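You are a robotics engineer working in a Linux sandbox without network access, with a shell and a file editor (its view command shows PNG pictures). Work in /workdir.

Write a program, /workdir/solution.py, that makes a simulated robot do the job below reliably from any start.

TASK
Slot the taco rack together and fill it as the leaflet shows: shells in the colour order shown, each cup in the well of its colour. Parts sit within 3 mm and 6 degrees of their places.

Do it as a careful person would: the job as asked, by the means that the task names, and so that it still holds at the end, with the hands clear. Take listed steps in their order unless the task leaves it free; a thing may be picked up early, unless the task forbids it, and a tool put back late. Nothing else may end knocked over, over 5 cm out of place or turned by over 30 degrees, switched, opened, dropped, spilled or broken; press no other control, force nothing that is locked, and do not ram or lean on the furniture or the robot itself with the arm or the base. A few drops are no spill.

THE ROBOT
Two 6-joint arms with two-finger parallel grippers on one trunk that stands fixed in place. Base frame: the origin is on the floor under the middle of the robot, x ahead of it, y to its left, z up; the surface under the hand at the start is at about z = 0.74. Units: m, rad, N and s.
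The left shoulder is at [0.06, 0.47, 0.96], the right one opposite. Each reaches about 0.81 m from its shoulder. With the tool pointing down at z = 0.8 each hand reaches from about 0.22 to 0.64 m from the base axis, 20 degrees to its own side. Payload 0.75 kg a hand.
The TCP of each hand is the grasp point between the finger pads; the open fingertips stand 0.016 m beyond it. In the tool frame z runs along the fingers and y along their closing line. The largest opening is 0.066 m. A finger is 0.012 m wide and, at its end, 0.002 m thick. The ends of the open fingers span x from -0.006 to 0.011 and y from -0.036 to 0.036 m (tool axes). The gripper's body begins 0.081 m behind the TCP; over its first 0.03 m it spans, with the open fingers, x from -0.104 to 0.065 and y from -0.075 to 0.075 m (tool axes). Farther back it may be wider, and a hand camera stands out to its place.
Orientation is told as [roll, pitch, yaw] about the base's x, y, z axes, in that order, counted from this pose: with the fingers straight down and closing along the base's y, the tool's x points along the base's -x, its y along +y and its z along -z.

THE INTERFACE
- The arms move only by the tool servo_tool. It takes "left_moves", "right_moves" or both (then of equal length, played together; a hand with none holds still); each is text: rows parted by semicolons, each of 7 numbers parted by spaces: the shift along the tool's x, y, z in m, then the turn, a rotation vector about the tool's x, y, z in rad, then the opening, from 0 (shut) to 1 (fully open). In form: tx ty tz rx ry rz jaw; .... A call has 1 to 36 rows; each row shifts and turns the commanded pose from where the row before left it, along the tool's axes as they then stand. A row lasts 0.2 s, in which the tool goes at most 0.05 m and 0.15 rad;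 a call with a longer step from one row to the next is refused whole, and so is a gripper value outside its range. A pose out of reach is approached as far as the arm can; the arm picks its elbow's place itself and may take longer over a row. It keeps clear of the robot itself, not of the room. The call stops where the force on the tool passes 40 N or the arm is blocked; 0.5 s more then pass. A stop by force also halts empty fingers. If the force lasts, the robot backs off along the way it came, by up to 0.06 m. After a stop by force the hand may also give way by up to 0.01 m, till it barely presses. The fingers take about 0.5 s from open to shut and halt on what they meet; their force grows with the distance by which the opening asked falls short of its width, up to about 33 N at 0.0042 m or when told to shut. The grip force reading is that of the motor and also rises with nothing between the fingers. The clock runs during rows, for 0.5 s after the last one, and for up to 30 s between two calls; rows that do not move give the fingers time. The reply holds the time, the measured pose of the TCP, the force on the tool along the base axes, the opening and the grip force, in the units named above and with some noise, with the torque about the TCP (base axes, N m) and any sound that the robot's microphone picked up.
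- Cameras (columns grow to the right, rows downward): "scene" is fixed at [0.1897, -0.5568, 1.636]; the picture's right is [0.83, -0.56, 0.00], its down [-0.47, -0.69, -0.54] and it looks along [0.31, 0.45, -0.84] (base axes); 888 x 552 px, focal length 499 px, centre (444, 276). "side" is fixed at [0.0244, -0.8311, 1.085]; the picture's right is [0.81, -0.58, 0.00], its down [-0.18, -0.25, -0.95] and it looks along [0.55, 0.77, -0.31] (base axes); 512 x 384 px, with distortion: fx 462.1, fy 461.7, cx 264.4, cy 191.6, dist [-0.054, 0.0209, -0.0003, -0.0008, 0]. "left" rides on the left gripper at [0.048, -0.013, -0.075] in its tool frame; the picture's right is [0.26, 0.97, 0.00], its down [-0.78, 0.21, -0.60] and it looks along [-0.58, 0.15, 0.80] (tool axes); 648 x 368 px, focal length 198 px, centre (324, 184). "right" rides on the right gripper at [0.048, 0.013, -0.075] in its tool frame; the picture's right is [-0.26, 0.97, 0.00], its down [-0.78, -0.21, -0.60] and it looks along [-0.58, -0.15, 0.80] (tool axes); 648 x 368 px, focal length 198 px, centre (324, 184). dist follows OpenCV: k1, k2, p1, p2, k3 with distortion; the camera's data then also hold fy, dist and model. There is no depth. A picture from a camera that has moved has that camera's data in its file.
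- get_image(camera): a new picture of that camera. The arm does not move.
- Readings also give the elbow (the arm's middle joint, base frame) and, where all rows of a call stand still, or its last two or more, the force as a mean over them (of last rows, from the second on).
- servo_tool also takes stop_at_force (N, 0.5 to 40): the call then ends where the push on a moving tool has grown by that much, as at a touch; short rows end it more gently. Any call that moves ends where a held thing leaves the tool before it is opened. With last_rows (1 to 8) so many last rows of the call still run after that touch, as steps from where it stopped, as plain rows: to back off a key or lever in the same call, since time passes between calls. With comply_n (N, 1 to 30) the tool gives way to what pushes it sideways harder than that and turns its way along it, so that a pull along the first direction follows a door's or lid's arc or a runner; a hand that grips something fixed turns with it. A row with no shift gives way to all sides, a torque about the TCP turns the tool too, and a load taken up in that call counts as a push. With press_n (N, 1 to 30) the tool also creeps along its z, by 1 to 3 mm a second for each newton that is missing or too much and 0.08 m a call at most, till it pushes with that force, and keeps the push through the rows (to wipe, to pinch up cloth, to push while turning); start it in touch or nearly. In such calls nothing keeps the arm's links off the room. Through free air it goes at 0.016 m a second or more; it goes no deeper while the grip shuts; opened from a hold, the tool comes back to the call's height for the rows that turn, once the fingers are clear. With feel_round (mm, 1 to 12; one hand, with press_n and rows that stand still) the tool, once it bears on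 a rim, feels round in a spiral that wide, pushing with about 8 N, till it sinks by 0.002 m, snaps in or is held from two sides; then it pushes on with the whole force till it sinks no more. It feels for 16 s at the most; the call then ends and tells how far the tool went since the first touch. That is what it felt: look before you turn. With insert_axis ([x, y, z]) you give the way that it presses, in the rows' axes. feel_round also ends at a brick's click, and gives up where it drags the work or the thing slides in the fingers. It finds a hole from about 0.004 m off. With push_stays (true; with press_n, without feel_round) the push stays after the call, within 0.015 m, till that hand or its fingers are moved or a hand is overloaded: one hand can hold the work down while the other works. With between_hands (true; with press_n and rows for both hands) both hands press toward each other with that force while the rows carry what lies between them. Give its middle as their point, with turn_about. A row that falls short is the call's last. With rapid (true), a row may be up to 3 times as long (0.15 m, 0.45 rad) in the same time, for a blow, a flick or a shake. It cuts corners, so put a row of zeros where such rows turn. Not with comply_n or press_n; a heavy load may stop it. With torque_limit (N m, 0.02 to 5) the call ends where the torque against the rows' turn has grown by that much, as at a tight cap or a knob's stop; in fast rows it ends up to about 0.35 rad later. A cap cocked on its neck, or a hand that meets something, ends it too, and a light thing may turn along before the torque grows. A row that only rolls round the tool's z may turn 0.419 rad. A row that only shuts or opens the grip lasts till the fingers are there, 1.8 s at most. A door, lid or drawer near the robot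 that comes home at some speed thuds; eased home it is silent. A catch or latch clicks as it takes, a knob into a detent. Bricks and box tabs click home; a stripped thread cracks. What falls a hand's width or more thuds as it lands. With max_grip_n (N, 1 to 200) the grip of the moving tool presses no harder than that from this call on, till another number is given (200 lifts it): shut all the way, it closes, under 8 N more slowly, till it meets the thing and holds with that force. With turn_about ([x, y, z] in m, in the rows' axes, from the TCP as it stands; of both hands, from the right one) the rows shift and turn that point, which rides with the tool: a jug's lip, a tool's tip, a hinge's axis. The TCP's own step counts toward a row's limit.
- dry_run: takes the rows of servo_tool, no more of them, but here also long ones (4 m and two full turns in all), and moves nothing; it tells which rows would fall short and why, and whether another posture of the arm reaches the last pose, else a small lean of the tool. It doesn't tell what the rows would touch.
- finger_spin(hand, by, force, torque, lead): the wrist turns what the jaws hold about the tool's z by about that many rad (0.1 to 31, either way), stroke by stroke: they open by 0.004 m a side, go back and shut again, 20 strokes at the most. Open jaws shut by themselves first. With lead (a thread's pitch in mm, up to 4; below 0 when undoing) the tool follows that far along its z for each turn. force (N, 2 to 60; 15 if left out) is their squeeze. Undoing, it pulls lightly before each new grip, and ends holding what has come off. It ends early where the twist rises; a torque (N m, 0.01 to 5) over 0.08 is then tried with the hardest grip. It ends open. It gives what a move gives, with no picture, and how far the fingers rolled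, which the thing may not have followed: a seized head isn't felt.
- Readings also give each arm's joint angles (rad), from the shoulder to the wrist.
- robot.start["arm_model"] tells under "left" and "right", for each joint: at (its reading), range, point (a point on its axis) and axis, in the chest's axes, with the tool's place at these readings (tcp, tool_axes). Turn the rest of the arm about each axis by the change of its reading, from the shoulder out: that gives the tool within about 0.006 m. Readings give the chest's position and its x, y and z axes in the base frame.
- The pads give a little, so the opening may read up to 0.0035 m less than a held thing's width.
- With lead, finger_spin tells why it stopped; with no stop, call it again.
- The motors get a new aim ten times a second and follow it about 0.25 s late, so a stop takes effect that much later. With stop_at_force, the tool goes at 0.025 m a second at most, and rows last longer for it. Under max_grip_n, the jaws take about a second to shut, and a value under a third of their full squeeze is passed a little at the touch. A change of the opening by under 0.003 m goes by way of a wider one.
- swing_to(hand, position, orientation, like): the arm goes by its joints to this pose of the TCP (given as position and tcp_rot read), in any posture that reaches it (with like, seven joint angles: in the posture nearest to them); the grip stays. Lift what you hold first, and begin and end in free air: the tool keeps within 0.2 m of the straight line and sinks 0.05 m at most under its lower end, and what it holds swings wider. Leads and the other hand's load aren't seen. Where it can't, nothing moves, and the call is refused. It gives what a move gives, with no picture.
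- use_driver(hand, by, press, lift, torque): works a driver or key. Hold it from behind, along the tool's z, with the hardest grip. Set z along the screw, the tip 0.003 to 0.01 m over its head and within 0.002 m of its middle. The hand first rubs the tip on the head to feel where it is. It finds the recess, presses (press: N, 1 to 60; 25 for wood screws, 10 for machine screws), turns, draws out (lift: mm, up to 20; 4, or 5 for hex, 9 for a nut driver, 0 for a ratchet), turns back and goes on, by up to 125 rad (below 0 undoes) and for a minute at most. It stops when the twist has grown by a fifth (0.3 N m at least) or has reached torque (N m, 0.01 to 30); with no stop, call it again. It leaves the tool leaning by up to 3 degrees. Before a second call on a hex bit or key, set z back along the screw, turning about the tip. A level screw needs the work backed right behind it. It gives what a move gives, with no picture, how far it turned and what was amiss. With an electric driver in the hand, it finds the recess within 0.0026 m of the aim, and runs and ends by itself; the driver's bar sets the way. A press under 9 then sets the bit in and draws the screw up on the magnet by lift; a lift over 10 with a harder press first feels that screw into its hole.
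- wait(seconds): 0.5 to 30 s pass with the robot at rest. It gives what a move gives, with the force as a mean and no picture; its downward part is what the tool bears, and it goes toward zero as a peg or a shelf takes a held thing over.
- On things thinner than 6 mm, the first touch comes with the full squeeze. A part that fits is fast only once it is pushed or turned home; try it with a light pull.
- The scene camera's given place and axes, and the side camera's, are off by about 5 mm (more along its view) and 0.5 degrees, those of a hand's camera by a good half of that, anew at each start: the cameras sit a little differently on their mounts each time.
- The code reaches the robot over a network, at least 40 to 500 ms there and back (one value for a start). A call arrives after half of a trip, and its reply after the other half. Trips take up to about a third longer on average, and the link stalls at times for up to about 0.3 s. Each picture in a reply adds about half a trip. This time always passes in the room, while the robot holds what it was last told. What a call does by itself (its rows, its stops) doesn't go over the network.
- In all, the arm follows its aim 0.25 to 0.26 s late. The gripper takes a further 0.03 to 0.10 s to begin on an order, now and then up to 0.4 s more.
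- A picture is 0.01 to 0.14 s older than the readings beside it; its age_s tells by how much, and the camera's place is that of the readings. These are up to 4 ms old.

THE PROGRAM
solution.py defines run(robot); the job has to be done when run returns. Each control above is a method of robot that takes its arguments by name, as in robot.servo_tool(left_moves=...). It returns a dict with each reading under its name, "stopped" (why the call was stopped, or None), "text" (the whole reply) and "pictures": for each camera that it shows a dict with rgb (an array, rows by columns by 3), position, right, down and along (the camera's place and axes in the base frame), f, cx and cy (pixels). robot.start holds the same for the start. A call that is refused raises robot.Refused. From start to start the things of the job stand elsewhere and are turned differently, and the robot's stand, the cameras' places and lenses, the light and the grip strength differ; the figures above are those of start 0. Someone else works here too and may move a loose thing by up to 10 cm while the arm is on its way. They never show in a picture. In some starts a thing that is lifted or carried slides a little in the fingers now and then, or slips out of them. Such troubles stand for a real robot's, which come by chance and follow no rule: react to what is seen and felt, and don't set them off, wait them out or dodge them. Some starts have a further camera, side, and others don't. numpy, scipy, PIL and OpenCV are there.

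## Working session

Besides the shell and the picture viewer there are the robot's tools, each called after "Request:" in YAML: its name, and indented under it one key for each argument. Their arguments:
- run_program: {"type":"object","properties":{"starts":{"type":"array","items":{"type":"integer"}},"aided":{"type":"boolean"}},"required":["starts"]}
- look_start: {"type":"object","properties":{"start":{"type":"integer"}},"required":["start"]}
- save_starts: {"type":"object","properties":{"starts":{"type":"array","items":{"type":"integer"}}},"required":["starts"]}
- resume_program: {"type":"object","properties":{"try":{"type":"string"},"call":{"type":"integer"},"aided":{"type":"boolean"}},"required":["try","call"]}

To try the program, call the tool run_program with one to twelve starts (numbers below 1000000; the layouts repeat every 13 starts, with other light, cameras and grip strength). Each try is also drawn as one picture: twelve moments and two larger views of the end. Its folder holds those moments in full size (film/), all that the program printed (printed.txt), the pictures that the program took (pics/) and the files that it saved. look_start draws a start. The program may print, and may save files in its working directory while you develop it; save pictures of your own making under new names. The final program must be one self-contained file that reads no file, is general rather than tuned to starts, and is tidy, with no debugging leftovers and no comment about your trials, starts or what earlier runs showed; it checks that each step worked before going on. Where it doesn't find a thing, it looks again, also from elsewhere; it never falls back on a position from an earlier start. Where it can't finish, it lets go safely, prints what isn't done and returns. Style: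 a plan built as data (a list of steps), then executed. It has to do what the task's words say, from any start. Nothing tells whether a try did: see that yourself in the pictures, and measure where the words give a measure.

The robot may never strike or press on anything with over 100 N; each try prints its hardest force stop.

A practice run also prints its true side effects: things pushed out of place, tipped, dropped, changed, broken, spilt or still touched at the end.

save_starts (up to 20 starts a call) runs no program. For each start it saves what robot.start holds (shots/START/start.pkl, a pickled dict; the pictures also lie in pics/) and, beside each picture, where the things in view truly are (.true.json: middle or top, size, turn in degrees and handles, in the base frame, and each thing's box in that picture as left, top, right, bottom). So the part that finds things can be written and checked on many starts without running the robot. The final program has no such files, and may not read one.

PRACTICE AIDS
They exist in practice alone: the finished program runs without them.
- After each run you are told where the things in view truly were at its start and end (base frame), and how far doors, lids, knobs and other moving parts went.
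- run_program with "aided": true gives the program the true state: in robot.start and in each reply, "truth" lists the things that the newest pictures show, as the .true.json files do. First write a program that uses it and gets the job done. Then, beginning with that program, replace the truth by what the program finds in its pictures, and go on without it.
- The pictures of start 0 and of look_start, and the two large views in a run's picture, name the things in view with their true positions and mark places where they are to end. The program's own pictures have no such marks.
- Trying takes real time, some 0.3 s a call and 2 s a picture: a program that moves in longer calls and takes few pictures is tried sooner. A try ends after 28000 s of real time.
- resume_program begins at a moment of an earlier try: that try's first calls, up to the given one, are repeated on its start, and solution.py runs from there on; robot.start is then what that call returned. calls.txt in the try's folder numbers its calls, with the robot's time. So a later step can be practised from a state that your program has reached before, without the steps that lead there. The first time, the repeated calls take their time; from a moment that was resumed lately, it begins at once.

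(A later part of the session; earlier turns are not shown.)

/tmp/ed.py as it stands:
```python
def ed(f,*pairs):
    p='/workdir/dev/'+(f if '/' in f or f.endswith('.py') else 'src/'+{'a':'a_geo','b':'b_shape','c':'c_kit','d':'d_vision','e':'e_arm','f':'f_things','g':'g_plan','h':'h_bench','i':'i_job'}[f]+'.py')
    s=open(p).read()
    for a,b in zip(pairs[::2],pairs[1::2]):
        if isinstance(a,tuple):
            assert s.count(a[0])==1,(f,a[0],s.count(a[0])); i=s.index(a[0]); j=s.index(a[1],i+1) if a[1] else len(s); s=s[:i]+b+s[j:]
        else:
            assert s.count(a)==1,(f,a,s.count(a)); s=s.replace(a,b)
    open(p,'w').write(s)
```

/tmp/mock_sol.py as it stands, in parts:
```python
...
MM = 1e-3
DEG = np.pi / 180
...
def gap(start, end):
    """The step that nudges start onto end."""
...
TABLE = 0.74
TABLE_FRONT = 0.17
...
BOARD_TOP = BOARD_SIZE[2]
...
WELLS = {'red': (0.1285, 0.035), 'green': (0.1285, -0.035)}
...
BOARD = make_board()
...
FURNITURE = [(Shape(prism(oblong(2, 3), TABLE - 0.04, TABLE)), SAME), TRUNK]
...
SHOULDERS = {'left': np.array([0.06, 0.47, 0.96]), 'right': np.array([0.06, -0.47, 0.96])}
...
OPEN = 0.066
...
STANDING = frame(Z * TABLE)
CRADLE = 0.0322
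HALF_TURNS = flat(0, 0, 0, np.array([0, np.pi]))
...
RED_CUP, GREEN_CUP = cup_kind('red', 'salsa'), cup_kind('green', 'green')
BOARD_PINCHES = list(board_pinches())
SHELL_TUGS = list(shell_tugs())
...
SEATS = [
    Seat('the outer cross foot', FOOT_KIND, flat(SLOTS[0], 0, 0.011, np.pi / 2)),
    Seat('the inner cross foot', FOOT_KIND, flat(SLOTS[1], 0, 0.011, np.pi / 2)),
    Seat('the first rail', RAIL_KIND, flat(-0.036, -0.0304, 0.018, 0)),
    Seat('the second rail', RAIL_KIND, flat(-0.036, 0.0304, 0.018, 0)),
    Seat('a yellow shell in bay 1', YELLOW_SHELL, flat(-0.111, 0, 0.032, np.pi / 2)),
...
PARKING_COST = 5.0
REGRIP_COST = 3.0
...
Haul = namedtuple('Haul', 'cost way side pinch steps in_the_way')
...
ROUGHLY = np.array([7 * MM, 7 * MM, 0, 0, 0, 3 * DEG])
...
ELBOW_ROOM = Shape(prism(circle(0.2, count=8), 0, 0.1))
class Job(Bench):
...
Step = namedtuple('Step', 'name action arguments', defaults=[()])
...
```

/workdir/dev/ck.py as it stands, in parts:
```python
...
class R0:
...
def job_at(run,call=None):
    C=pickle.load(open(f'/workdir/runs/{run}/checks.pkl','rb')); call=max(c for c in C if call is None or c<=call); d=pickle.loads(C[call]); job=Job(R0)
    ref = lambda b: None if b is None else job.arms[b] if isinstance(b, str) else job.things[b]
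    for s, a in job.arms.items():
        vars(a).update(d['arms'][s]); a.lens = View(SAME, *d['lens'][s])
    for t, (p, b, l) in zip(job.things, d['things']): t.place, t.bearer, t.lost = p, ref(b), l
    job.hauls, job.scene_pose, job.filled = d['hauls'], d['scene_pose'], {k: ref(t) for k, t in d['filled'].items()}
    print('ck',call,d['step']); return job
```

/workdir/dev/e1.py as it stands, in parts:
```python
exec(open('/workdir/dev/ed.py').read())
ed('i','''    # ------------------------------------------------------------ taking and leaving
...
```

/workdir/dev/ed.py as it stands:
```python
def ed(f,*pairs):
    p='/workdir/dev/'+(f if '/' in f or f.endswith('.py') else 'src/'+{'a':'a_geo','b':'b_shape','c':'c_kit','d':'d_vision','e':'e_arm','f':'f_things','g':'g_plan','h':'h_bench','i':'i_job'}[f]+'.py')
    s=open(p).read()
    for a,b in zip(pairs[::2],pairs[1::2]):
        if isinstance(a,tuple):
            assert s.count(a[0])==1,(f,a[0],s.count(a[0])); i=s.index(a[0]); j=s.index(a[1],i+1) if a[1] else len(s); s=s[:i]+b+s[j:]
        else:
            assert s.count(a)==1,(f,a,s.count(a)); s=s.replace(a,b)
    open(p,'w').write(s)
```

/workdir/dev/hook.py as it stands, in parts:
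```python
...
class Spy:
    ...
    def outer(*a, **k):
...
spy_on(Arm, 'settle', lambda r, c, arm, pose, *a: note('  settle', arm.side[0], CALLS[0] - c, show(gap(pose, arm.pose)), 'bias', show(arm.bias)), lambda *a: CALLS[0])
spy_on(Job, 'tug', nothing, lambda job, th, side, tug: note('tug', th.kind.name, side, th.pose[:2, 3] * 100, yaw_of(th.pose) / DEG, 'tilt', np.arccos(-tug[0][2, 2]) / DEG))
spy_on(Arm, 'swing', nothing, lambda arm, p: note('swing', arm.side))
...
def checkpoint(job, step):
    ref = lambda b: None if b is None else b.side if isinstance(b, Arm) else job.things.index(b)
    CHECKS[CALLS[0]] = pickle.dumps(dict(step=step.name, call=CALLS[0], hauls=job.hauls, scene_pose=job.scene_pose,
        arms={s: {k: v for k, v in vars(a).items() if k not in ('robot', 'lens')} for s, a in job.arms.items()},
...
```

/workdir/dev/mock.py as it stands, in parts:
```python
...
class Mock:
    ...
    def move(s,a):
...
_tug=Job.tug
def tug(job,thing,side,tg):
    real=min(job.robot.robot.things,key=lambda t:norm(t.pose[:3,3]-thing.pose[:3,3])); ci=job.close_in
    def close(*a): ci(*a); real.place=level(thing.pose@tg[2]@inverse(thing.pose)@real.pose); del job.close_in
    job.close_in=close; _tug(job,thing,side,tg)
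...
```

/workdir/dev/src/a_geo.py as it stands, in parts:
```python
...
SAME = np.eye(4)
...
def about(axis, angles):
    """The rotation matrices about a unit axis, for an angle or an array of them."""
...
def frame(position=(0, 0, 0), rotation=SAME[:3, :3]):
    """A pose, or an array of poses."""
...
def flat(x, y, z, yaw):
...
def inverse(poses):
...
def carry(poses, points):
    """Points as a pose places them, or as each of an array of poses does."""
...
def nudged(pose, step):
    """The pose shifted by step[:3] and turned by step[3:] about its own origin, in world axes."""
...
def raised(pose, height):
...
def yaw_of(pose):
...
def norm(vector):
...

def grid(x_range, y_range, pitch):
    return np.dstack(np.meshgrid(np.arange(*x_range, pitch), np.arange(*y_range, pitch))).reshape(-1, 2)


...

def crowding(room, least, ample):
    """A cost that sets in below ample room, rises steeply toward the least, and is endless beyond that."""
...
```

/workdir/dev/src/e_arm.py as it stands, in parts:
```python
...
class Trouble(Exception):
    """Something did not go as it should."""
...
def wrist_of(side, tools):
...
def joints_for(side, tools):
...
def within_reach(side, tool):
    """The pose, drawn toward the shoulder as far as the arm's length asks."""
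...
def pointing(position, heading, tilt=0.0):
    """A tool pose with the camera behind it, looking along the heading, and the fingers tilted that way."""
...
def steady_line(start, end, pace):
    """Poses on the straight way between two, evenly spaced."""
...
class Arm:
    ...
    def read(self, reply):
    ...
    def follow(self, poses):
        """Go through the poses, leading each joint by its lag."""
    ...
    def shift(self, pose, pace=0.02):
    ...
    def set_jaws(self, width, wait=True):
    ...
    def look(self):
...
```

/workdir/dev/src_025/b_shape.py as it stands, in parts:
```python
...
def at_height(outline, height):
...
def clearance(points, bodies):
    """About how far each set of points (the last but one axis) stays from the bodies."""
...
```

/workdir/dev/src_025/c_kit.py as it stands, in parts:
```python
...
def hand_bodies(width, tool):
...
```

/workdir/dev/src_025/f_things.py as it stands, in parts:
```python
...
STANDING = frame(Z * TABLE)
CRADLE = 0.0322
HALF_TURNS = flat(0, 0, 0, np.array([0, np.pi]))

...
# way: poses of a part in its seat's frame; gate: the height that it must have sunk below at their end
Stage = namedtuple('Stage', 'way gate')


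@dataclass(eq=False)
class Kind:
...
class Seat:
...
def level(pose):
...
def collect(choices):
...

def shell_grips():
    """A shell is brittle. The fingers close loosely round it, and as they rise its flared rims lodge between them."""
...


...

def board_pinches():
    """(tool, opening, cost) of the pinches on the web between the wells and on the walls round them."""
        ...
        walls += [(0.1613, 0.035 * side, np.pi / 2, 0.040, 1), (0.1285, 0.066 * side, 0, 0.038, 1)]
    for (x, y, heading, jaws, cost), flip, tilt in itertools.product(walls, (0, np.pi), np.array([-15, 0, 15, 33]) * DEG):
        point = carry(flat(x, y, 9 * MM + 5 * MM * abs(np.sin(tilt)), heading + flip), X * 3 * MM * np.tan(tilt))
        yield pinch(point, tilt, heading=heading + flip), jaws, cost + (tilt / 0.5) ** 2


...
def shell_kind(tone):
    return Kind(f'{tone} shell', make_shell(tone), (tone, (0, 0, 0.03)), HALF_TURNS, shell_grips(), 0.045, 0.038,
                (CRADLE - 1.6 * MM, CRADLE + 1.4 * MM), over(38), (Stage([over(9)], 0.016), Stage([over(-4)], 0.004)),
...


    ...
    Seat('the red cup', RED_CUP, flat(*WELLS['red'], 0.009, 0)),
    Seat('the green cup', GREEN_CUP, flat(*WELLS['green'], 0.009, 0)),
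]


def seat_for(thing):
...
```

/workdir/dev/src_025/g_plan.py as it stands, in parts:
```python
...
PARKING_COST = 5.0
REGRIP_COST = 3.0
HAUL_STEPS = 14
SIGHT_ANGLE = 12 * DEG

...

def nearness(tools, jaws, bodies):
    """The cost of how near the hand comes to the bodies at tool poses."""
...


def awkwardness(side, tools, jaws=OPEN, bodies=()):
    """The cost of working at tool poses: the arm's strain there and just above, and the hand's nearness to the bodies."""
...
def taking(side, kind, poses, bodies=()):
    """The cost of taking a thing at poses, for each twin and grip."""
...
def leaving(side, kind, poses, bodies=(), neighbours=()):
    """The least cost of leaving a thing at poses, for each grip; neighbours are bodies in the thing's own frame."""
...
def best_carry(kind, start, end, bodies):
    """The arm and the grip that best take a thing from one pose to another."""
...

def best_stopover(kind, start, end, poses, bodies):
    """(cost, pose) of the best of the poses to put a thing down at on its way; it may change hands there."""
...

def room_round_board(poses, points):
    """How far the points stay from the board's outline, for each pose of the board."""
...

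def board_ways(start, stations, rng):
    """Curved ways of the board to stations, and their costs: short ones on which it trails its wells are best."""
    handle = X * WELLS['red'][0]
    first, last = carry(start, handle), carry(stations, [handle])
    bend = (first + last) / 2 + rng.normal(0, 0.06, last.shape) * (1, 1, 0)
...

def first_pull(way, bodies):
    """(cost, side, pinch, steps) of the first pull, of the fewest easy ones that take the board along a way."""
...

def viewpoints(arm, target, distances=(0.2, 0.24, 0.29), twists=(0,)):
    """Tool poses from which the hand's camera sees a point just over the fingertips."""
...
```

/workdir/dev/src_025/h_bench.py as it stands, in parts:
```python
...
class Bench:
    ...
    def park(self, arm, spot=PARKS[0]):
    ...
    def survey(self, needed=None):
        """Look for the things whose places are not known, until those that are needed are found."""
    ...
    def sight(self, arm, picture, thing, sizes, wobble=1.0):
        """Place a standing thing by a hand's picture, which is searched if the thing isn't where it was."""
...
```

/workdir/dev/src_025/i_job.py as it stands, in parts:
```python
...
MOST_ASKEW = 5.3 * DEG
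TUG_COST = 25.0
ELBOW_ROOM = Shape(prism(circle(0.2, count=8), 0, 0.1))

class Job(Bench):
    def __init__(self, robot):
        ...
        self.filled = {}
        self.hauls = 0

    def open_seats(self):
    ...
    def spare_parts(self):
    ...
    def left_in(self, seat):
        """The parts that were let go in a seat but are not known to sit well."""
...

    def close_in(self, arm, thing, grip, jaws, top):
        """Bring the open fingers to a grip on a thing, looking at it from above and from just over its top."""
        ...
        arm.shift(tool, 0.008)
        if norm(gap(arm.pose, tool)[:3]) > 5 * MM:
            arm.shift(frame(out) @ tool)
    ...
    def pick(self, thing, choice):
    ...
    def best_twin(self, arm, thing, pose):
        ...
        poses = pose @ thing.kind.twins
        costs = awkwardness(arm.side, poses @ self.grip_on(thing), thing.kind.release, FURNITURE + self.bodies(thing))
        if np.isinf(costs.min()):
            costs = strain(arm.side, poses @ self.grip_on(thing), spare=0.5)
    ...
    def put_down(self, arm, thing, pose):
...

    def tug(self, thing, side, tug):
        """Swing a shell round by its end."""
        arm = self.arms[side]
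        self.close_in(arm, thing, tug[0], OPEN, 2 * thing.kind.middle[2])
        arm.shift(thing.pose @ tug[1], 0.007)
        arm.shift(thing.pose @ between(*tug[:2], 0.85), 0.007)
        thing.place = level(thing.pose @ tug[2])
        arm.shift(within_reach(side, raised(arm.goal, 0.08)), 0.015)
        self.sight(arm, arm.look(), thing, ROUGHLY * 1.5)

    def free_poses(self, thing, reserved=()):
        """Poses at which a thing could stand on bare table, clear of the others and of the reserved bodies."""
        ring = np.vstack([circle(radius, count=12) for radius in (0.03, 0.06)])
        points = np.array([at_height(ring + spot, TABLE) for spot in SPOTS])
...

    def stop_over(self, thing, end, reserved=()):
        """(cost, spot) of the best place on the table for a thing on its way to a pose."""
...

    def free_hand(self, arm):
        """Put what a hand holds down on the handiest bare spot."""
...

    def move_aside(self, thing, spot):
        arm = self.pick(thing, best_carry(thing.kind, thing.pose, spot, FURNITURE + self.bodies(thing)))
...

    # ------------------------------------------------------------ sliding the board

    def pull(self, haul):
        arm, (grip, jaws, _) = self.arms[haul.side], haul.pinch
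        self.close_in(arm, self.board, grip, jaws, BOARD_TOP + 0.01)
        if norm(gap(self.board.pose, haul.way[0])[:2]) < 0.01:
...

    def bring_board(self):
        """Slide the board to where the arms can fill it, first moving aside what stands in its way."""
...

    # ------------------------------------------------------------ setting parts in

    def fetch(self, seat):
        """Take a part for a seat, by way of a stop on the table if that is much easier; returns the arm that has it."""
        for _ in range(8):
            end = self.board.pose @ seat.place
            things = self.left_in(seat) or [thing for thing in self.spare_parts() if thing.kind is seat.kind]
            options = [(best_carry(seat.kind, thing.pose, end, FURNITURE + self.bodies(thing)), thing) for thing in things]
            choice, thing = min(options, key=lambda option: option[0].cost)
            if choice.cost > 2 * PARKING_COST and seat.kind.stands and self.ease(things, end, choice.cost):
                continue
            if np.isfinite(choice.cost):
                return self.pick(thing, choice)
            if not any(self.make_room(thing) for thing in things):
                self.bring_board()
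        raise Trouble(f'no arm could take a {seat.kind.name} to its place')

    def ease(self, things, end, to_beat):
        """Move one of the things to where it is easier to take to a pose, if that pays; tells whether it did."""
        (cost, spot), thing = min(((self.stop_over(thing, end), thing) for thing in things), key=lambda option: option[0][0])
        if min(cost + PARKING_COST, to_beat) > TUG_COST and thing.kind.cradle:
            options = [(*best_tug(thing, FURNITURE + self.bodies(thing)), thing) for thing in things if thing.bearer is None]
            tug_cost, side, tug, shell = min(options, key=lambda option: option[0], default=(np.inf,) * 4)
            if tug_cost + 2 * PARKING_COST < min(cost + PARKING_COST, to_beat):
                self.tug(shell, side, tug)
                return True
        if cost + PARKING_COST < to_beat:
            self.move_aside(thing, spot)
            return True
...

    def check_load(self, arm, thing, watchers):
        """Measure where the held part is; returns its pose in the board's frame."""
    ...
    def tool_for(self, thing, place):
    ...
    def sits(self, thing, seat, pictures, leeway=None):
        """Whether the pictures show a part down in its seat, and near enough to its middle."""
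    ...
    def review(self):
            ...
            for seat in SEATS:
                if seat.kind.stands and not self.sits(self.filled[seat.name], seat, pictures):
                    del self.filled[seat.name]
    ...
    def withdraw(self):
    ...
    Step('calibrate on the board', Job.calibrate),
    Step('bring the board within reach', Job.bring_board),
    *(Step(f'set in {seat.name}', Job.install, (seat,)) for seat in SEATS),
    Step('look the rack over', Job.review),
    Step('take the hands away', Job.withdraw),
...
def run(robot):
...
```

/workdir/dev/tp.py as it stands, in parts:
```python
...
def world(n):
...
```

```bash
cd /workdir/dev && cat > /tmp/e.py <<'E'
exec(open('/workdir/dev/ed.py').read())
ed('f',"Stage = namedtuple('Stage', 'way gate')\n","""Stage = namedtuple('Stage', 'way gate')
# way: poses of the tool in a shell's frame; jaws, closed: the opening before and on the way; after: where the shell ends
Tug = namedtuple('Tug', 'way jaws closed after')
""",
('def shell_grips','def board_pinches'),'''def cradling(tilt, along=0.0):
    """A shell is brittle. The fingers close loosely round it, and as they rise its flared rims lodge between them."""
    rims = np.array([-8.8 if tilt else 2.5, 0, -2]) * MM
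    held = pointing((along, 0, 0.061 - 7 * along ** 2), 0, tilt * DEG) @ frame(-rims)
    return raised(held, -15 * MM), held


def shell_grips():
    return collect((*cradling(tilt), (tilt / 18) ** 2) for tilt in (0, 12, 24, 35, 42, 48))


def shell_tugs():
    """Ways to bring a far shell nearer: one open finger swings it round by its end, or it is drawn along the table."""
    for end, wall, skew, tilt in itertools.product(HALF_TURNS, (1, -1), (0, 20, 40), (20, 33, 45)):
        heading = wall * skew * DEG
        tool = flat(-0.068, wall * 0.010, 0.008, heading) @ pinch((0.012, wall * (0.009 - OPEN / 2), 0), tilt * DEG)
        stroke = about(Z, heading / 3) @ Y * -wall * 0.055
        swung = flat(0.05, 0, 0, wall * 22 * DEG) @ frame(X * -0.05)
        yield Tug(end @ frame(np.outer((0, 0.5, 1, 0.85), stroke)) @ tool, OPEN, OPEN, end @ swung @ end)
    for end, tilt in itertools.product(HALF_TURNS, (35, 42, 48)):
        way = frame([(0, 0, 0), (0, 0, 0.02), (-0.06, 0, 0.02), (-0.06, 0, 0.003)]) @ cradling(tilt, -0.02)[0]
        yield Tug(end @ way, SHELL_JAWS, CRADLE, end @ frame(X * -0.06) @ end)


''',
"CRADLE = 0.0322\n","SHELL_JAWS, CRADLE = 0.045, 0.0322\n",
"shell_grips(), 0.045, 0.038","shell_grips(), SHELL_JAWS, 0.038",
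"np.array([-15, 0, 15, 33]) * DEG","np.array([-15, 0, 15, 30, 40]) * DEG",
"9 * MM + 5 * MM * abs(np.sin(tilt))","10 * MM + 5 * MM * abs(np.sin(tilt))",
"""    Seat('the green cup', GREEN_CUP, flat(*WELLS['green'], 0.009, 0)),
]
""","""    Seat('the green cup', GREEN_CUP, flat(*WELLS['green'], 0.009, 0)),
]
RACK_SEATS, FILLING_SEATS = SEATS[:4], SEATS[4:]
""")
ed('g',"REGRIP_COST = 3.0\n","REGRIP_COST = 3.0\nHAUL_COST = 10.0\n",
('def crowding','def nearness'),'',
('def best_stopover','def room_round_board'),'''def handiness(thing, pose, bodies=()):
    """The least cost of taking a thing at a pose."""
    return min(taking(side, thing.kind, pose, bodies).min() for side in SHOULDERS)


def best_stopover(kind, start, end, poses, bodies):
    """(cost, pose) of the best of the poses to put a thing down at on its way; it may change hands there.

    With no end given, it is only to be out of the way and easy to take again.
    """
    fetching = {side: taking(side, kind, start, bodies).min(0) for side in SHOULDERS}
    setting = {side: leaving(side, kind, end, bodies) if end is not None else 0 for side in SHOULDERS}

    def costs(poses, bodies):
        return (np.min([(fetching[side] + leaving(side, kind, poses, bodies)).min(-1) for side in SHOULDERS], 0)
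                + np.min([(taking(side, kind, poses, bodies).min(-2) + setting[side]).min(-1) for side in SHOULDERS], 0)
                + 5 * np.linalg.norm(poses[:, :3, 3] - start[:3, 3], axis=1))

    hopes, best = costs(poses, ()), (np.inf, None)
    for batch in np.array_split(np.argsort(hopes), len(poses) // 12 + 1)[:20]:
        if not len(batch) or hopes[batch[0]] >= best[0]:
            break
        best = min(best, *zip(costs(poses[batch], bodies), poses[batch]), key=lambda option: option[0])
    return best


def remoteness(kind, pose):
    """How far the nearer arm must stretch to take a thing with the fingers tilted most."""
    tools = pose @ kind.twins @ kind.grips.tool[-1]
    return min(np.linalg.norm(wrist_of(side, tools), axis=-1).min() for side in SHOULDERS)


def best_tug(thing, bodies):
    """(cost, side, tug) of the tug that best brings a shell toward where it can be taken."""
    kind, pose, options = thing.kind, thing.pose, []
    for side, tug in itertools.product(SHOULDERS, SHELL_TUGS):
        after = pose @ tug.after
        cost = awkwardness(side, pose @ tug.way, tug.jaws, bodies).max() / 2
        if np.isfinite(cost):
            gain = remoteness(kind, pose) - remoteness(kind, after)
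            cost += min(handiness(thing, after, bodies), 50 - gain / 0.002 if gain > 0.003 else np.inf)
            cost += crowding(clearance(carry(after, kind.points), bodies[len(FURNITURE):]), 3 * MM, 0.025)
        options.append((cost, side, tug))
    return min(options, key=lambda option: option[0])


def building_effort(stations, seats, things):
    """The cost of filling the seats with the board at each station; the worse of two like parts counts."""
    total = np.zeros(len(stations))
    for seat in seats:
        able, kind, costs = np.isfinite(total), seat.kind, []
        rack = [(other.kind.shape, inverse(seat.place) @ other.place) for other in SEATS[:SEATS.index(seat)]]
        setting = {side: leaving(side, kind, stations[able] @ seat.place, neighbours=rack) for side in SHOULDERS}
        for thing in (thing for thing in things if thing.kind is kind):
            nearer = min(SHOULDERS, key=lambda side: norm(thing.pose[:3, 3] - SHOULDERS[side]))
            fetching = {side: taking(side, kind, thing.pose).min(0) for side in SHOULDERS}
            if kind.stands:
                by_stopover = min(handiness(thing, thing.pose), 20) + PARKING_COST + 2 + kind.grips.cost
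                fetching = {side: np.minimum(fetching[side], by_stopover + PARKING_COST * (side != nearer)) for side in SHOULDERS}
            costs.append(np.min([(fetching[side] + setting[side]).min(-1) for side in SHOULDERS], 0))
        total[able] += np.max(costs, 0)
    return total


''',
('def first_pull','def viewpoints'),'''def first_pull(way, bodies, riders, loose):
    """(cost, side, pinch, steps, things that hinder it) of the first of the few easy pulls that take the board along a way."""
    pinches, jaws, own = map(np.array, zip(*BOARD_PINCHES))
    tools = way @ pinches[:, None]
    own = own + nearness(STANDING @ pinches, jaws.max(), [(shape, STANDING @ place) for shape, place in riders])
    costs = np.array([awkwardness(side, tools, jaws.max(), bodies) for side in SHOULDERS]) + own[:, None]
    able, hindrance = np.isfinite(costs).any(0), np.zeros((len(loose), *tools.shape[:2]))
    for row, thing in zip(hindrance, loose):
        row[able] = np.minimum(nearness(tools[able], jaws.max(), [thing.body]), 2 * PARKING_COST)
    costs += hindrance.sum(0)
    rest = np.zeros(len(way))
    for start in range(len(way) - 2, -1, -1):
        pulls = np.maximum.accumulate(costs[..., start:], axis=2)[..., 1:] / 2 + REGRIP_COST + rest[start + 1:]
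        rest[start], (side, pinch, last) = pulls.min(), np.unravel_index(pulls.argmin(), pulls.shape)
    hinder = hindrance[:, pinch, :last + 2].max(1) > PARKING_COST
    return rest[0], list(SHOULDERS)[side], BOARD_PINCHES[pinch], last + 1, list(itertools.compress(loose, hinder))


def plan_haul(board, seats, later, parts, things, worth):
    """The best way to slide the board to where the seats can be filled; None if that would not save a cost of worth.

    It counts in its favour if the later seats can be filled there too.
    """
    loose = [thing for thing in parts if thing.bearer is None and thing.kind.stands]
    fixed = [thing for thing in things if thing not in loose and thing.root is not board and not isinstance(thing.bearer, Arm)]
    riders = [(thing.kind.shape, thing.place) for thing in things if thing.bearer is board]
    barriers = [points[points[:, 2] < TABLE + 0.06] for points in (carry(thing.pose, thing.kind.points) for thing in fixed)]
    barriers.append(at_height(grid((TABLE_FRONT, TABLE_FRONT + MM), (-0.5, 0.5), 0.01), TABLE))
    start = level(board.pose)
    spots = np.vstack([grid((0.26, 0.49), (-0.23, 0.24), 0.025), start[:2, 3] + grid((-0.03, 0.04), (-0.03, 0.04), 0.03)])
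    stations = flat(*spots.T[..., None], TABLE, yaw_of(start) + np.arange(-170, 171, 10) * DEG).reshape(-1, 4, 4)
    for points in barriers:
        stations = stations[room_round_board(stations, points) > 0.02]
    stations = np.concatenate([start[None], stations])
    efforts, afterward = building_effort(stations, seats, parts), building_effort(stations, later, parts)
    efforts += np.minimum(afterward, min(afterward.min(), 100) + HAUL_COST)
    steps = np.array([gap(start, station) for station in stations])
    guesses = efforts + 10 * np.linalg.norm(steps[:, :2], axis=1) + 2 * abs(steps[:, 5])
    chosen = np.tile([index for index in np.argsort(guesses) if abs(steps[index] * (1, 1, 0, 0, 0, 0.2)).max() > 0.02][:300], 10)
    ways, costs = board_ways(start, stations[chosen])
    costs += efforts[chosen]
    for points in barriers:
        rooms = room_round_board(ways, points)
        costs += crowding(rooms - np.minimum(rooms[:, :1] - 0.025, 0), 0.012, 0.025).max(1)
    swept = np.zeros((len(loose), len(ways)), bool)
    for row, thing in zip(swept, loose):
        rooms = room_round_board(ways, carry(thing.pose, thing.kind.points))
        row[:] = rooms.min(1) < np.minimum(rooms[:, 0] - 3 * MM, 0.02)
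    costs += PARKING_COST * swept.sum(0)
    best, to_beat, bodies = None, efforts[0] - worth, FURNITURE + [thing.body for thing in fixed]
    for index in np.argsort(costs)[:150]:
        if costs[index] + REGRIP_COST >= to_beat:
            break
        cost, side, pinch, steps, hinder = first_pull(ways[index], bodies, riders, list(itertools.compress(loose, ~swept[:, index])))
        if costs[index] + cost < to_beat:
            to_beat = costs[index] + cost
            best = Haul(to_beat, ways[index], side, pinch, steps, hinder + list(itertools.compress(loose, swept[:, index])))
    return best


''',
"def board_ways(start, stations, rng):","def board_ways(start, stations):",
"    handle = X * WELLS['red'][0]\n","    handle, rng = X * WELLS['red'][0], np.random.default_rng(0)\n")
ed('i',"TUG_COST = 25.0\n","AWKWARD = 18.0\n","        self.hauls = 0\n","",
"def close_in(self, arm, thing, grip, jaws, top):","def close_in(self, arm, thing, grip, jaws, top, leeway=5 * MM):",
"        if norm(gap(arm.pose, tool)[:3]) > 5 * MM:","        if norm(gap(arm.pose, tool)[:3]) > leeway:",
"self.close_in(arm, self.board, grip, jaws, BOARD_TOP + 0.01)","self.close_in(arm, self.board, grip, jaws, BOARD_TOP + 0.01, leeway=9 * MM)",
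('    def tug(','    def free_poses'),'''    def tug(self, thing, side, tug):
        arm = self.arms[side]
        self.close_in(arm, thing, tug.way[0], tug.jaws, 2 * thing.kind.middle[2])
        arm.set_jaws(tug.closed)
        stops = [arm.goal, *(thing.pose @ tug.way[1:])]
        arm.follow([pose for a, b in zip(stops, stops[1:]) for pose in steady_line(a, b, 0.005)])
        arm.set_jaws(tug.jaws)
        thing.place = level(thing.pose @ tug.after)
        arm.shift(within_reach(side, raised(arm.goal, 0.08)), 0.015)
        arm.set_jaws(OPEN)
        self.sight(arm, arm.look(), thing, ROUGHLY * 1.5)

''',
('    def stop_over','    def free_hand'),'''    def surroundings(self, thing):
        return FURNITURE + self.bodies(thing)

    def stop_over(self, thing, end, reserved=()):
        """(cost, spot) of the best place on the table for a thing on its way to a pose."""
        return best_stopover(thing.kind, thing.pose, end, self.free_poses(thing, reserved), self.surroundings(thing))

''',
('    def move_aside','    # ------------------------------------------------------------ sliding'),'''    def move(self, thing, spot):
        self.put_down(self.pick(thing, best_carry(thing.kind, thing.pose, spot, self.surroundings(thing))), thing, spot)

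    def move_aside(self, thing, board, reserved):
        """Move a thing clear of the reserved bodies, best to where it is handy for its seat with the board at a pose."""
        for _ in range(4):
            if not self.loosen(thing):
                break
        for end in (board @ seat_for(thing).place, None):
            spot = self.stop_over(thing, end, reserved)[1]
            if spot is not None:
                return self.move(thing, spot)
        raise Trouble(f'the {thing.kind.name} cannot be moved aside')

    def loosen(self, thing):
        """Tug at a shell that is hard to take, if that helps; tells whether it did."""
        now = handiness(thing, thing.pose, self.surroundings(thing))
        if not thing.kind.cradle or thing.bearer is not None or now < AWKWARD:
            return False
        cost, side, tug = best_tug(thing, self.surroundings(thing))
        if cost + PARKING_COST < now:
            self.tug(thing, side, tug)
        return cost + PARKING_COST < now

    def make_room(self, thing):
        """Move a loose thing away from one that can't be got at; tells whether there was one to move."""
        around = (ELBOW_ROOM, level(thing.pose))
        near = [other for other in self.spare_parts() if other.bearer is None and other is not thing
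                and clearance(carry(other.pose, other.kind.points), [around]) < 0
                and np.isfinite(handiness(other, other.pose, self.surroundings(other)))]
        if near:
            self.move_aside(min(near, key=lambda other: norm(gap(other.pose, thing.pose)[:3])), self.board.pose, [around])
        return bool(near)

''',
('    def bring_board','    # ------------------------------------------------------------ setting'),'''    def haul(self, seats, worth):
        """Pull the board toward where the seats can be filled, if that saves enough; tells whether it did."""
        self.survey()
        later = [seat for seat in self.open_seats() if seat not in seats]
        haul = plan_haul(self.board, seats, later, self.spare_parts(), self.things, worth)
        if haul:
            hands = [body for pose in haul.way[:haul.steps + 1:2] for body in hand_bodies(OPEN, pose @ haul.pinch[0])]
            for thing in haul.in_the_way:
                self.move_aside(thing, haul.way[-1], [*hands, *((BOARD, pose) for pose in haul.way)])
            self.pull(haul)
        return bool(haul)

    def bring_board(self, seats):
        """Slide the board to where the arms can fill the seats, first moving aside what stands in its way."""
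        for worth in np.arange(1, 12, 1.5):
            if not self.haul(seats, worth):
                return

''',
('    def fetch','    def check_load'),'''    def fetch(self, seat):
        """Take a part for a seat, by way of a stop on the table if that is much easier; returns the arm that has it."""
        for _ in range(10):
            end, kind = self.board.pose @ seat.place, seat.kind
            things = self.left_in(seat) or [thing for thing in self.spare_parts() if thing.kind is kind]
            ease, handiest = least((handiness(thing, thing.pose, self.surroundings(thing)), thing) for thing in things)
            if ease > AWKWARD and any(self.loosen(thing) for thing in things):
                continue
            if np.isinf(ease):
                if handiest.bearer is self.board or not any(self.make_room(thing) for thing in things):
                    raise Trouble(f'no arm can get at the {kind.name}')
                continue
            choice, thing = min(((best_carry(kind, thing.pose, end, self.surroundings(thing)), thing) for thing in things),
                                key=lambda option: option[0].cost)
            if choice.cost > 2 * PARKING_COST and kind.stands:
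                cost, spot, other = least((*self.stop_over(thing, end), thing) for thing in things)
                if cost + PARKING_COST < choice.cost:
                    self.move(other, spot)
                    continue
            if np.isfinite(choice.cost):
                return self.pick(thing, choice)
            if not self.haul([seat], worth=-np.inf):
                break
        raise Trouble(f'no arm can take a {kind.name} to its place')

''',
"thing.kind.release, FURNITURE + self.bodies(thing))\n        if np.isinf","thing.kind.release, self.surroundings(thing))\n        if np.isinf",
"thing.kind.release, FURNITURE + self.bodies(thing))\n        costs +=","thing.kind.release, self.surroundings(thing))\n        costs +=",
"""    Step('bring the board within reach', Job.bring_board),
    *(Step(f'set in {seat.name}', Job.install, (seat,)) for seat in SEATS),
""","""    Step('slide the board to where the rack can be built', Job.bring_board, (RACK_SEATS,)),
    *(Step(f'set in {seat.name}', Job.install, (seat,)) for seat in RACK_SEATS),
    Step('slide the board to where the rack can be filled', Job.bring_board, (FILLING_SEATS,)),
    *(Step(f'set in {seat.name}', Job.install, (seat,)) for seat in FILLING_SEATS),
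""",
"not self.sits(self.filled[seat.name], seat, pictures):","not self.sits(self.filled[seat.name], seat, pictures, leeway=5 * MM):")
ed('a','def grid(','''def least(options):
    """Of tuples that begin with a cost, the cheapest."""
    return min(options, key=lambda option: option[0])


def grid(''')
ed('hook.py',"hauls=job.hauls, ","","job.hauls, job.scene_pose, job.filled = d['hauls'], ","job.scene_pose, job.filled = ",
"'tilt', np.arccos(-tug[0][2, 2]) / DEG)","'tilt', np.arccos(-tug.way[0][2, 2]) / DEG, 'draw' * (tug.closed < OPEN))")
ed('ck.py',"job.hauls, job.scene_pose, job.filled = d['hauls'], ","job.scene_pose, job.filled = ")
ed('mock.py',"thing.pose@tg[2]@","thing.pose@tg.after@")
E
python /tmp/e.py; grep -n "least" src/*.py | grep -v '"""' | cut -c1-150
```

```text
src/a_geo.py:7:from scipy.optimize import least_squares
src/a_geo.py:107:def least(options):
src/a_geo.py:121:def crowding(room, least, ample):
src/a_geo.py:123:    share = np.clip((room - least) / (ample - least), 0, 1)
src/a_geo.py:124:    return np.where(room < least, np.inf, 3 * (1 - share) ** 2 / (share + 0.2))
src/b_shape.py:110:    least = np.ones(points.shape[:-2])
src/b_shape.py:113:        least = np.minimum(least, (points @ bounds.T - shape.extents - bounds @ pose[:3, 3]).max(-1).min(-1))
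src/b_shape.py:114:    return least
src/e_arm.py:288:    values = least_squares(lambda v: np.r_[misfits(v).ravel(), v], np.zeros(15), loss='soft_l1').x
src/i_job.py:237:            ease, handiest = least((handiness(thing, thing.pose, self.surroundings(thing)), thing) for thing in things)
src/i_job.py:247:                cost, spot, other = least((*self.stop_over(thing, end), thing) for thing in things)
```

```bash
cd /workdir/dev && sed -i 's/^def least(options)/def cheapest(options)/' src/a_geo.py && sed -i 's/= least((/= cheapest((/' src/i_job.py && sed -i 's/return min(options, key=lambda option: option\[0\])$/return cheapest(options)/' src/g_plan.py && python - <<'E'
exec(open('/workdir/dev/ed.py').read())
ed('g',"best = min(best, *zip(costs(poses[batch], bodies), poses[batch]), key=lambda option: option[0])","best = cheapest([best, *zip(costs(poses[batch], bodies), poses[batch])])")
E
cat > ps.py <<'E'
"""plan-only simulator: python ps.py LEVEL n...   (n%13 = layout; LEVEL 0 plain, 1 shaken, 2 strongly shaken)"""
exec(open('/workdir/dev/ck.py').read())
import builtins
TT={0:(52,-61),1:(52,-67),2:(53,-67),3:(53.5,-58),4:(52,-59),5:(51,-64),6:(52,-51),7:(51,-61),8:(53,-66),9:(53,-63),10:(52,-62),11:(57,-47),12:(53,-61)}
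LEV=int(sys.argv[1]); T=[]; rng=None; VERB=len(sys.argv)==3
def ev(s):
    T.append(s)
    if VERB: builtins.print(s,flush=True)
def print(*a): ev('!'+' '.join(map(str,a))[:90]+'!')
xy=lambda p:'(%.0f,%.0f,%.0f)'%(p[0,3]*100,p[1,3]*100,yaw_of(p)/DEG)
def shake(p,mm,deg): return flat(*(p[:2,3]+rng.normal(0,mm*MM,2)),TABLE,yaw_of(p)+rng.normal(0,deg*DEG))
def send(a,aims): a.joints=joints_for(a.side,a.goal)
def jaws(a,w,wait=True):
    a.jaw=w/OPEN; a.width=w if w else a.grab
def swing(a,p): a.goal=p; a.on_track=True; send(a,0)
Arm.send,Arm.set_jaws,Arm.swing=send,jaws,swing; Arm.look=lambda a:None; Arm.settle=lambda a,p,*k:a.shift(p); Arm.relax=lambda a:None
Job.survey=lambda j,*a:None; Job.calibrate=lambda j:j.withdraw(); Job.holds=lambda *a:True; Job.measure=lambda *a:.9; Job.sits=lambda *a,**k:True
Job.pictures_of_rack=lambda *a:[]; Job.close_look=lambda *a:[]
Job.sight=lambda j,*a,**k:np.zeros(6)
class Sc:
    def tone(s,*a): return np.ones((4,4),np.float32)
    def project(s,p): return np.full(p.shape[:-1]+(2,),2.)
    def shows(s,p): return np.ones(len(p),bool)
def watch(j,arm,thing,pose,bodies=()): j.park(arm); return True
Job.watch=watch
def lower(j,arm,thing,w,place):
    for st in thing.kind.stages:
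        for o in st.way: arm.shift(j.tool_for(thing,place@o))
    arm.shift(j.tool_for(thing,place@nudged(SAME,rng.normal(0,1,6)*(.001,.0005,0,0,0,.01))))
    c=awkwardness(arm.side,arm.goal[None],thing.kind.release,j.surroundings(thing))[0]
    ev('>%.0f'%c); return True
Job.lower=lower
def wrapm(name,before=None,after=None):
    f=getattr(Job,name)
    def g(j,*a,**k):
        if before: before(j,*a)
        r=f(j,*a,**k)
        if after: after(j,*a)
        return r
    setattr(Job,name,g)
def short(t): return t.kind.name[0]+t.kind.name.split()[1][0]
def bpick(j,t,c): j.arms[c.side].grab=np.mean(t.kind.widths); ev('%s:%s%d/%.0f'%(short(t),c.side[0].upper(),c.grip,c.cost)); N['lift']+=t.kind.cradle>0; N['worst']=max(N['worst'],c.cost)
def apick(j,t,c): t.place=t.place@nudged(SAME,rng.normal(0,1,6)*(.0015,0,.0015,0,.02,0))
wrapm('pick',bpick,apick)
def aput(j,a,t,p): t.place=shake(t.place,2,1.5); ev('put'+xy(t.pose))
wrapm('put_down',None,aput)
def atug(j,t,s,g): t.place=shake(t.place,3,3); ev(('DRAW' if g.closed<OPEN else 'TUG')+xy(t.pose)); N['tug']+=1
wrapm('tug',None,atug)
def bpull(j,h): j.arms[h.side].grab=.02
def apull(j,h): j.board.place=shake(j.board.place,4,1.5); ev('HAUL%s%d'%(h.side[0].upper(),h.steps)+xy(j.board.pose)); N['haul']+=1
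wrapm('pull',bpull,apull)
def fits(j,t):
    o=[x.body for x in j.things if x.root is not t]
    return clearance(carry(t.pose,t.kind.points),o)>.012 and .24<t.pose[0,3]<.78
def setup(j,n):
    b,h,l,p=world(n%13); j.scene=Sc()
    for t,s in zip([j.board,j.holder,j.bystanders[1]],(b,h,l)): t.place,t.lost=s.place,False
    j.bystanders[0].place,j.bystanders[0].lost=flat(*np.array(TT[n%13])/100,TABLE,0),False
    sh=[x.place for x in p[4:8]]; rng.shuffle(sh)
    for t,s in zip(j.parts[4:],sh+[x.place for x in p[8:]]): t.place,t.lost=s,False
    for t in [j.board,j.holder]+j.parts[4:]:
        P=t.place
        for k in range(30):
            t.place=shake(P,*[(3,1),(10,6),(25,15 if t in(j.board,j.holder) else 40)][LEV])
            if fits(j,t): break
        else: t.place=P
    for a in j.arms.values(): a.goal=pointing((.35,.2*a.sign,1.),0); a.on_track=True; a.width=OPEN; send(a,0)
R0.Refused=KeyError; _i=Job.__init__
for n in map(int,sys.argv[2:]):
    rng=np.random.default_rng(n); T.clear(); N=dict(lift=0,tug=0,haul=0,worst=0); t0=time.time()
    Job.__init__=lambda j,r:(_i(j,r),setup(j,n),globals().update(J=j))[0]
    run(R0); ok='is built' in T[-1]; tr=sum(x[0]=='!' for x in T)-1
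    builtins.print(n,n%13,'OK' if ok else 'FAIL','trouble',tr,{k:int(v) for k,v in N.items()},'%.0fs'%(time.time()-t0),'\n   ',' '.join(T[:-1])[:900],flush=True)
E
export OMP_NUM_THREADS=1 OPENBLAS_NUM_THREADS=1; (timeout 560 python ps.py 0 0 1 2 3 4 5 6 > /tmp/p1.txt 2>&1 &  timeout 560 python ps.py 0 7 8 9 10 11 12 > /tmp/p2.txt 2>&1; wait); cat /tmp/p1.txt /tmp/p2.txt
```

```text
Traceback (most recent call last):
  File "/workdir/dev/ps.py", line 72, in <module>
    run(R0); ok='is built' in T[-1]; tr=sum(x[0]=='!' for x in T)-1
    ~~~^^^^
  File "/workdir/dev/src/i_job.py", line 409, in run
    if not carry_out(job, step):
           ~~~~~~~~~^^^^^^^^^^^
  File "/workdir/dev/src/i_job.py", line 399, in carry_out
    step.action(job, *step.arguments)
    ~~~~~~~~~~~^^^^^^^^^^^^^^^^^^^^^^
  File "/workdir/dev/src/h_bench.py", line 271, in calibrate
    self.calibrate_camera(arm)
    ~~~~~~~~~~~~~~~~~~~~~^^^^^
  File "/workdir/dev/src/h_bench.py", line 264, in calibrate_camera
    arm.mount = find_mount(arm.side, pictures, widths)[0]
                ~~~~~~~~~~^^^^^^^^^^^^^^^^^^^^^^^^^^^^
  File "/workdir/dev/src/e_arm.py", line 255, in find_mount
    picture.pose, picture.blockers = drawn_at, []
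    ^^^^^^^^^^^^
AttributeError: 'NoneType' object has no attribute 'pose' and no __dict__ for setting new attributes
Traceback (most recent call last):
  File "/workdir/dev/ps.py", line 72, in <module>
    run(R0); ok='is built' in T[-1]; tr=sum(x[0]=='!' for x in T)-1
    ~~~^^^^
  File "/workdir/dev/src/i_job.py", line 409, in run
    if not carry_out(job, step):
           ~~~~~~~~~^^^^^^^^^^^
  File "/workdir/dev/src/i_job.py", line 399, in carry_out
    step.action(job, *step.arguments)
    ~~~~~~~~~~~^^^^^^^^^^^^^^^^^^^^^^
  File "/workdir/dev/src/h_bench.py", line 271, in calibrate
    self.calibrate_camera(arm)
    ~~~~~~~~~~~~~~~~~~~~~^^^^^
  File "/workdir/dev/src/h_bench.py", line 264, in calibrate_camera
    arm.mount = find_mount(arm.side, pictures, widths)[0]
                ~~~~~~~~~~^^^^^^^^^^^^^^^^^^^^^^^^^^^^
  File "/workdir/dev/src/e_arm.py", line 255, in find_mount
    picture.pose, picture.blockers = drawn_at, []
    ^^^^^^^^^^^^
AttributeError: 'NoneType' object has no attribute 'pose' and no __dict__ for setting new attributes
```

```bash
cd /workdir/dev && sed -i 's/^R0.Refused=KeyError;/PLAN[0]=Step("cal",Job.withdraw); R0.Refused=KeyError;/' ps.py; export OMP_NUM_THREADS=1 OPENBLAS_NUM_THREADS=1; (timeout 560 python ps.py 0 0 1 2 3 4 5 6 > /tmp/p1.txt 2>&1 &  timeout 560 python ps.py 0 7 8 9 10 11 12 > /tmp/p2.txt 2>&1; wait); cat /tmp/p1.txt /tmp/p2.txt
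```

```text
0 0 OK trouble 0 {'lift': 5, 'tug': 1, 'haul': 2, 'worst': 17} 44s 
    rc:R1/0 put(34,-27,120) HAULR14(39,2,-111) cf:L3/0 >0 cf:L4/0 >0 nr:L3/0 >0 nr:L3/0 >0 HAULR14(36,-2,-82) ys:R3/7 >2 ys:R5/17 >0 ps:R1/3 >3 TUG(70,-32,-11) ps:R3/4 put(49,-32,-28) ps:R0/1 >2 rc:R1/0 >0 gc:R1/0 >0
1 1 OK trouble 0 {'lift': 5, 'tug': 0, 'haul': 2, 'worst': 2} 38s 
    rc:L2/0 put(36,21,-104) HAULR14(39,4,-22) cf:L4/0 >0 cf:L6/3 >1 nr:L3/0 >0 nr:L4/0 >0 ps:R0/0 put(49,-27,77) HAULR14(38,-13,38) ys:R0/0 >0 ys:R2/2 >0 ps:R0/0 >2 ps:R0/0 >0 rc:L3/1 >0 gc:R1/1 >4
2 2 OK trouble 0 {'lift': 5, 'tug': 0, 'haul': 2, 'worst': 3} 39s 
    rc:R1/0 put(37,-29,105) gc:L1/0 put(24,5,-152) HAULR14(38,-0,-110) cf:L4/0 >0 cf:L5/1 >0 nr:L3/0 >0 nr:L4/0 >0 HAULR14(39,-11,179) ys:R1/0 >0 ys:R0/0 >0 ps:R1/3 >3 ps:R2/3 put(49,-42,74) ps:R0/0 >1 rc:R0/0 >0 gc:R1/1 >3
3 3 OK trouble 0 {'lift': 5, 'tug': 2, 'haul': 2, 'worst': 10} 40s 
    rc:L1/0 put(24,0,-151) gc:R1/0 put(32,-29,122) HAULR14(38,-1,-111) cf:L3/0 >0 cf:L5/0 >0 nr:L3/0 >0 nr:L4/0 >0 HAULR14(38,-16,-170) ys:R0/0 >0 ys:R0/0 >0 ps:R4/9 put(49,-32,75) ps:R0/0 >0 TUG(78,-41,-158) DRAW(72,-44,-161) ps:R3/10 >8 rc:R1/1 >1 gc:R0/0 >0
4 4 OK trouble 0 {'lift': 6, 'tug': 0, 'haul': 2, 'worst': 2} 48s 
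    ps:R0/0 put(24,-12,150) rc:R4/3 put(27,15,104) gc:L1/0 put(49,41,44) HAULL14(38,5,15) cf:L3/0 >0 cf:L3/0 >0 nr:L3/0 >0 nr:L3/0 >0 ps:R0/0 put(24,-27,-29) HAULL14(36,-8,56) ys:R0/0 >0 ys:R1/0 >0 ps:R0/0 >1 ps:R1/1 >0 rc:L1/0 >0 gc:L2/0 >0
5 5 OK trouble 0 {'lift': 4, 'tug': 3, 'haul': 2, 'worst': 2} 29s 
    rc:L2/0 put(39,15,13) HAULR14(38,-1,-8) cf:L3/0 >0 cf:L6/2 >0 nr:L4/0 >0 nr:L3/0 >0 gc:R1/0 put(46,-22,-3) HAULR14(36,-13,63) ys:R0/0 >0 DRAW(66,-36,-4) ys:R2/2 >0 ps:R0/0 >1 TUG(67,-53,-75) TUG(65,-53,-51) ps:R1/3 >1 rc:L1/0 >0 gc:R1/2 >2
6 6 OK trouble 0 {'lift': 6, 'tug': 2, 'haul': 2, 'worst': 5} 45s 
    gc:L1/0 put(29,10,2) HAULR14(43,7,-119) cf:L3/0 >0 cf:L3/0 >0 nr:L3/0 >0 nr:L4/1 >0 ys:R0/0 put(31,-24,-31) HAULR14(38,-8,171) ys:R1/0 >0 ys:R0/0 >0 ps:R0/0 >1 TUG(69,-29,77) TUG(68,-27,56) ps:R3/5 put(49,-30,-31) ps:R0/0 >0 rc:L2/3 >6 gc:L0/0 >0
7 7 FAIL trouble 6 {'lift': 4, 'tug': 0, 'haul': 0, 'worst': 16} 74s 
    cf:L3/0 >0 cf:L5/1 >1 nr:L5/1 >0 nr:L3/0 >0 ys:R0/0 >0 ys:R2/2 >0 ps:R1/2 >2 ps:R3/13 >4 rc:R1/0 put(24,-14,134) rc:L3/17 >4 !set in the green cup: no arm can take a green cup to its place! !set in the green cup: no arm can take a green cup to its place! !set in the green cup: no arm can take a green cup to its place! !set in the green cup: no arm can take a green cup to its place! !set in the green cup: no arm can take a green cup to its place! !set in the green cup: no arm can take a green cup to its place!
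8 8 OK trouble 0 {'lift': 5, 'tug': 1, 'haul': 2, 'worst': 5} 44s 
    rc:L2/0 put(26,13,-121) HAULR14(42,-2,-2) cf:L3/0 >0 cf:L6/6 >3 nr:L6/2 >0 nr:L3/0 >0 HAULR14(44,-8,-41) ys:R0/0 >0 ys:R2/2 >0 ps:R0/0 >0 TUG(66,-52,121) ps:R2/2 put(49,-42,-45) ps:R0/0 >0 rc:R3/2 >0 gc:R1/0 >0
9 9 OK trouble 0 {'lift': 4, 'tug': 0, 'haul': 3, 'worst': 3} 49s 
    rc:L1/0 put(24,3,-152) HAULR14(39,12,-30) cf:L3/0 >0 cf:L3/0 >0 nr:L3/0 >0 nr:L3/0 >0 gc:R1/0 put(29,-22,137) HAULR4(41,7,-38) HAULR14(43,-12,-88) ys:R1/3 >2 ys:R3/4 >0 ps:R0/1 >1 ps:R1/1 >0 rc:R1/0 >0 gc:R1/0 >0
10 10 OK trouble 0 {'lift': 5, 'tug': 0, 'haul': 2, 'worst': 6} 31s 
    rc:R1/0 put(27,-10,105) HAULR14(39,2,-12) cf:L3/0 >0 cf:L5/2 >1 nr:L3/0 >0 nr:L3/0 >0 HAULR14(41,-6,-43) ys:R1/0 >0 ys:R0/0 >0 ps:R0/1 >0 ps:R3/6 put(49,-42,44) ps:R0/0 >0 rc:R2/0 >0 gc:R1/0 >0
11 11 OK trouble 0 {'lift': 6, 'tug': 0, 'haul': 2, 'worst': 4} 62s 
    ys:R3/5 put(24,8,136) rc:R1/0 put(27,-12,103) gc:L1/0 put(32,36,61) HAULR14(41,15,-32) cf:L3/0 >0 cf:L3/0 >0 nr:L3/0 >0 nr:L3/0 >0 ps:R0/0 put(47,-22,-12) rc:R1/0 put(26,-24,134) HAULL14(38,-8,-172) ys:R2/2 >0 ys:R1/1 >0 ps:R1/1 >1 ps:R0/0 >0 rc:R0/0 >0 gc:L1/1 >1
12 12 OK trouble 0 {'lift': 4, 'tug': 0, 'haul': 2, 'worst': 3} 33s 
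    rc:R2/0 put(31,-10,-0) HAULR14(38,5,-25) cf:L3/0 >0 cf:L6/4 >2 nr:L3/0 >0 nr:L3/0 >0 HAULR14(38,2,-34) ys:R1/3 >0 ys:R2/4 >0 ps:R1/1 >1 ps:R1/1 >2 rc:R3/3 >1 gc:R1/0 >0
```

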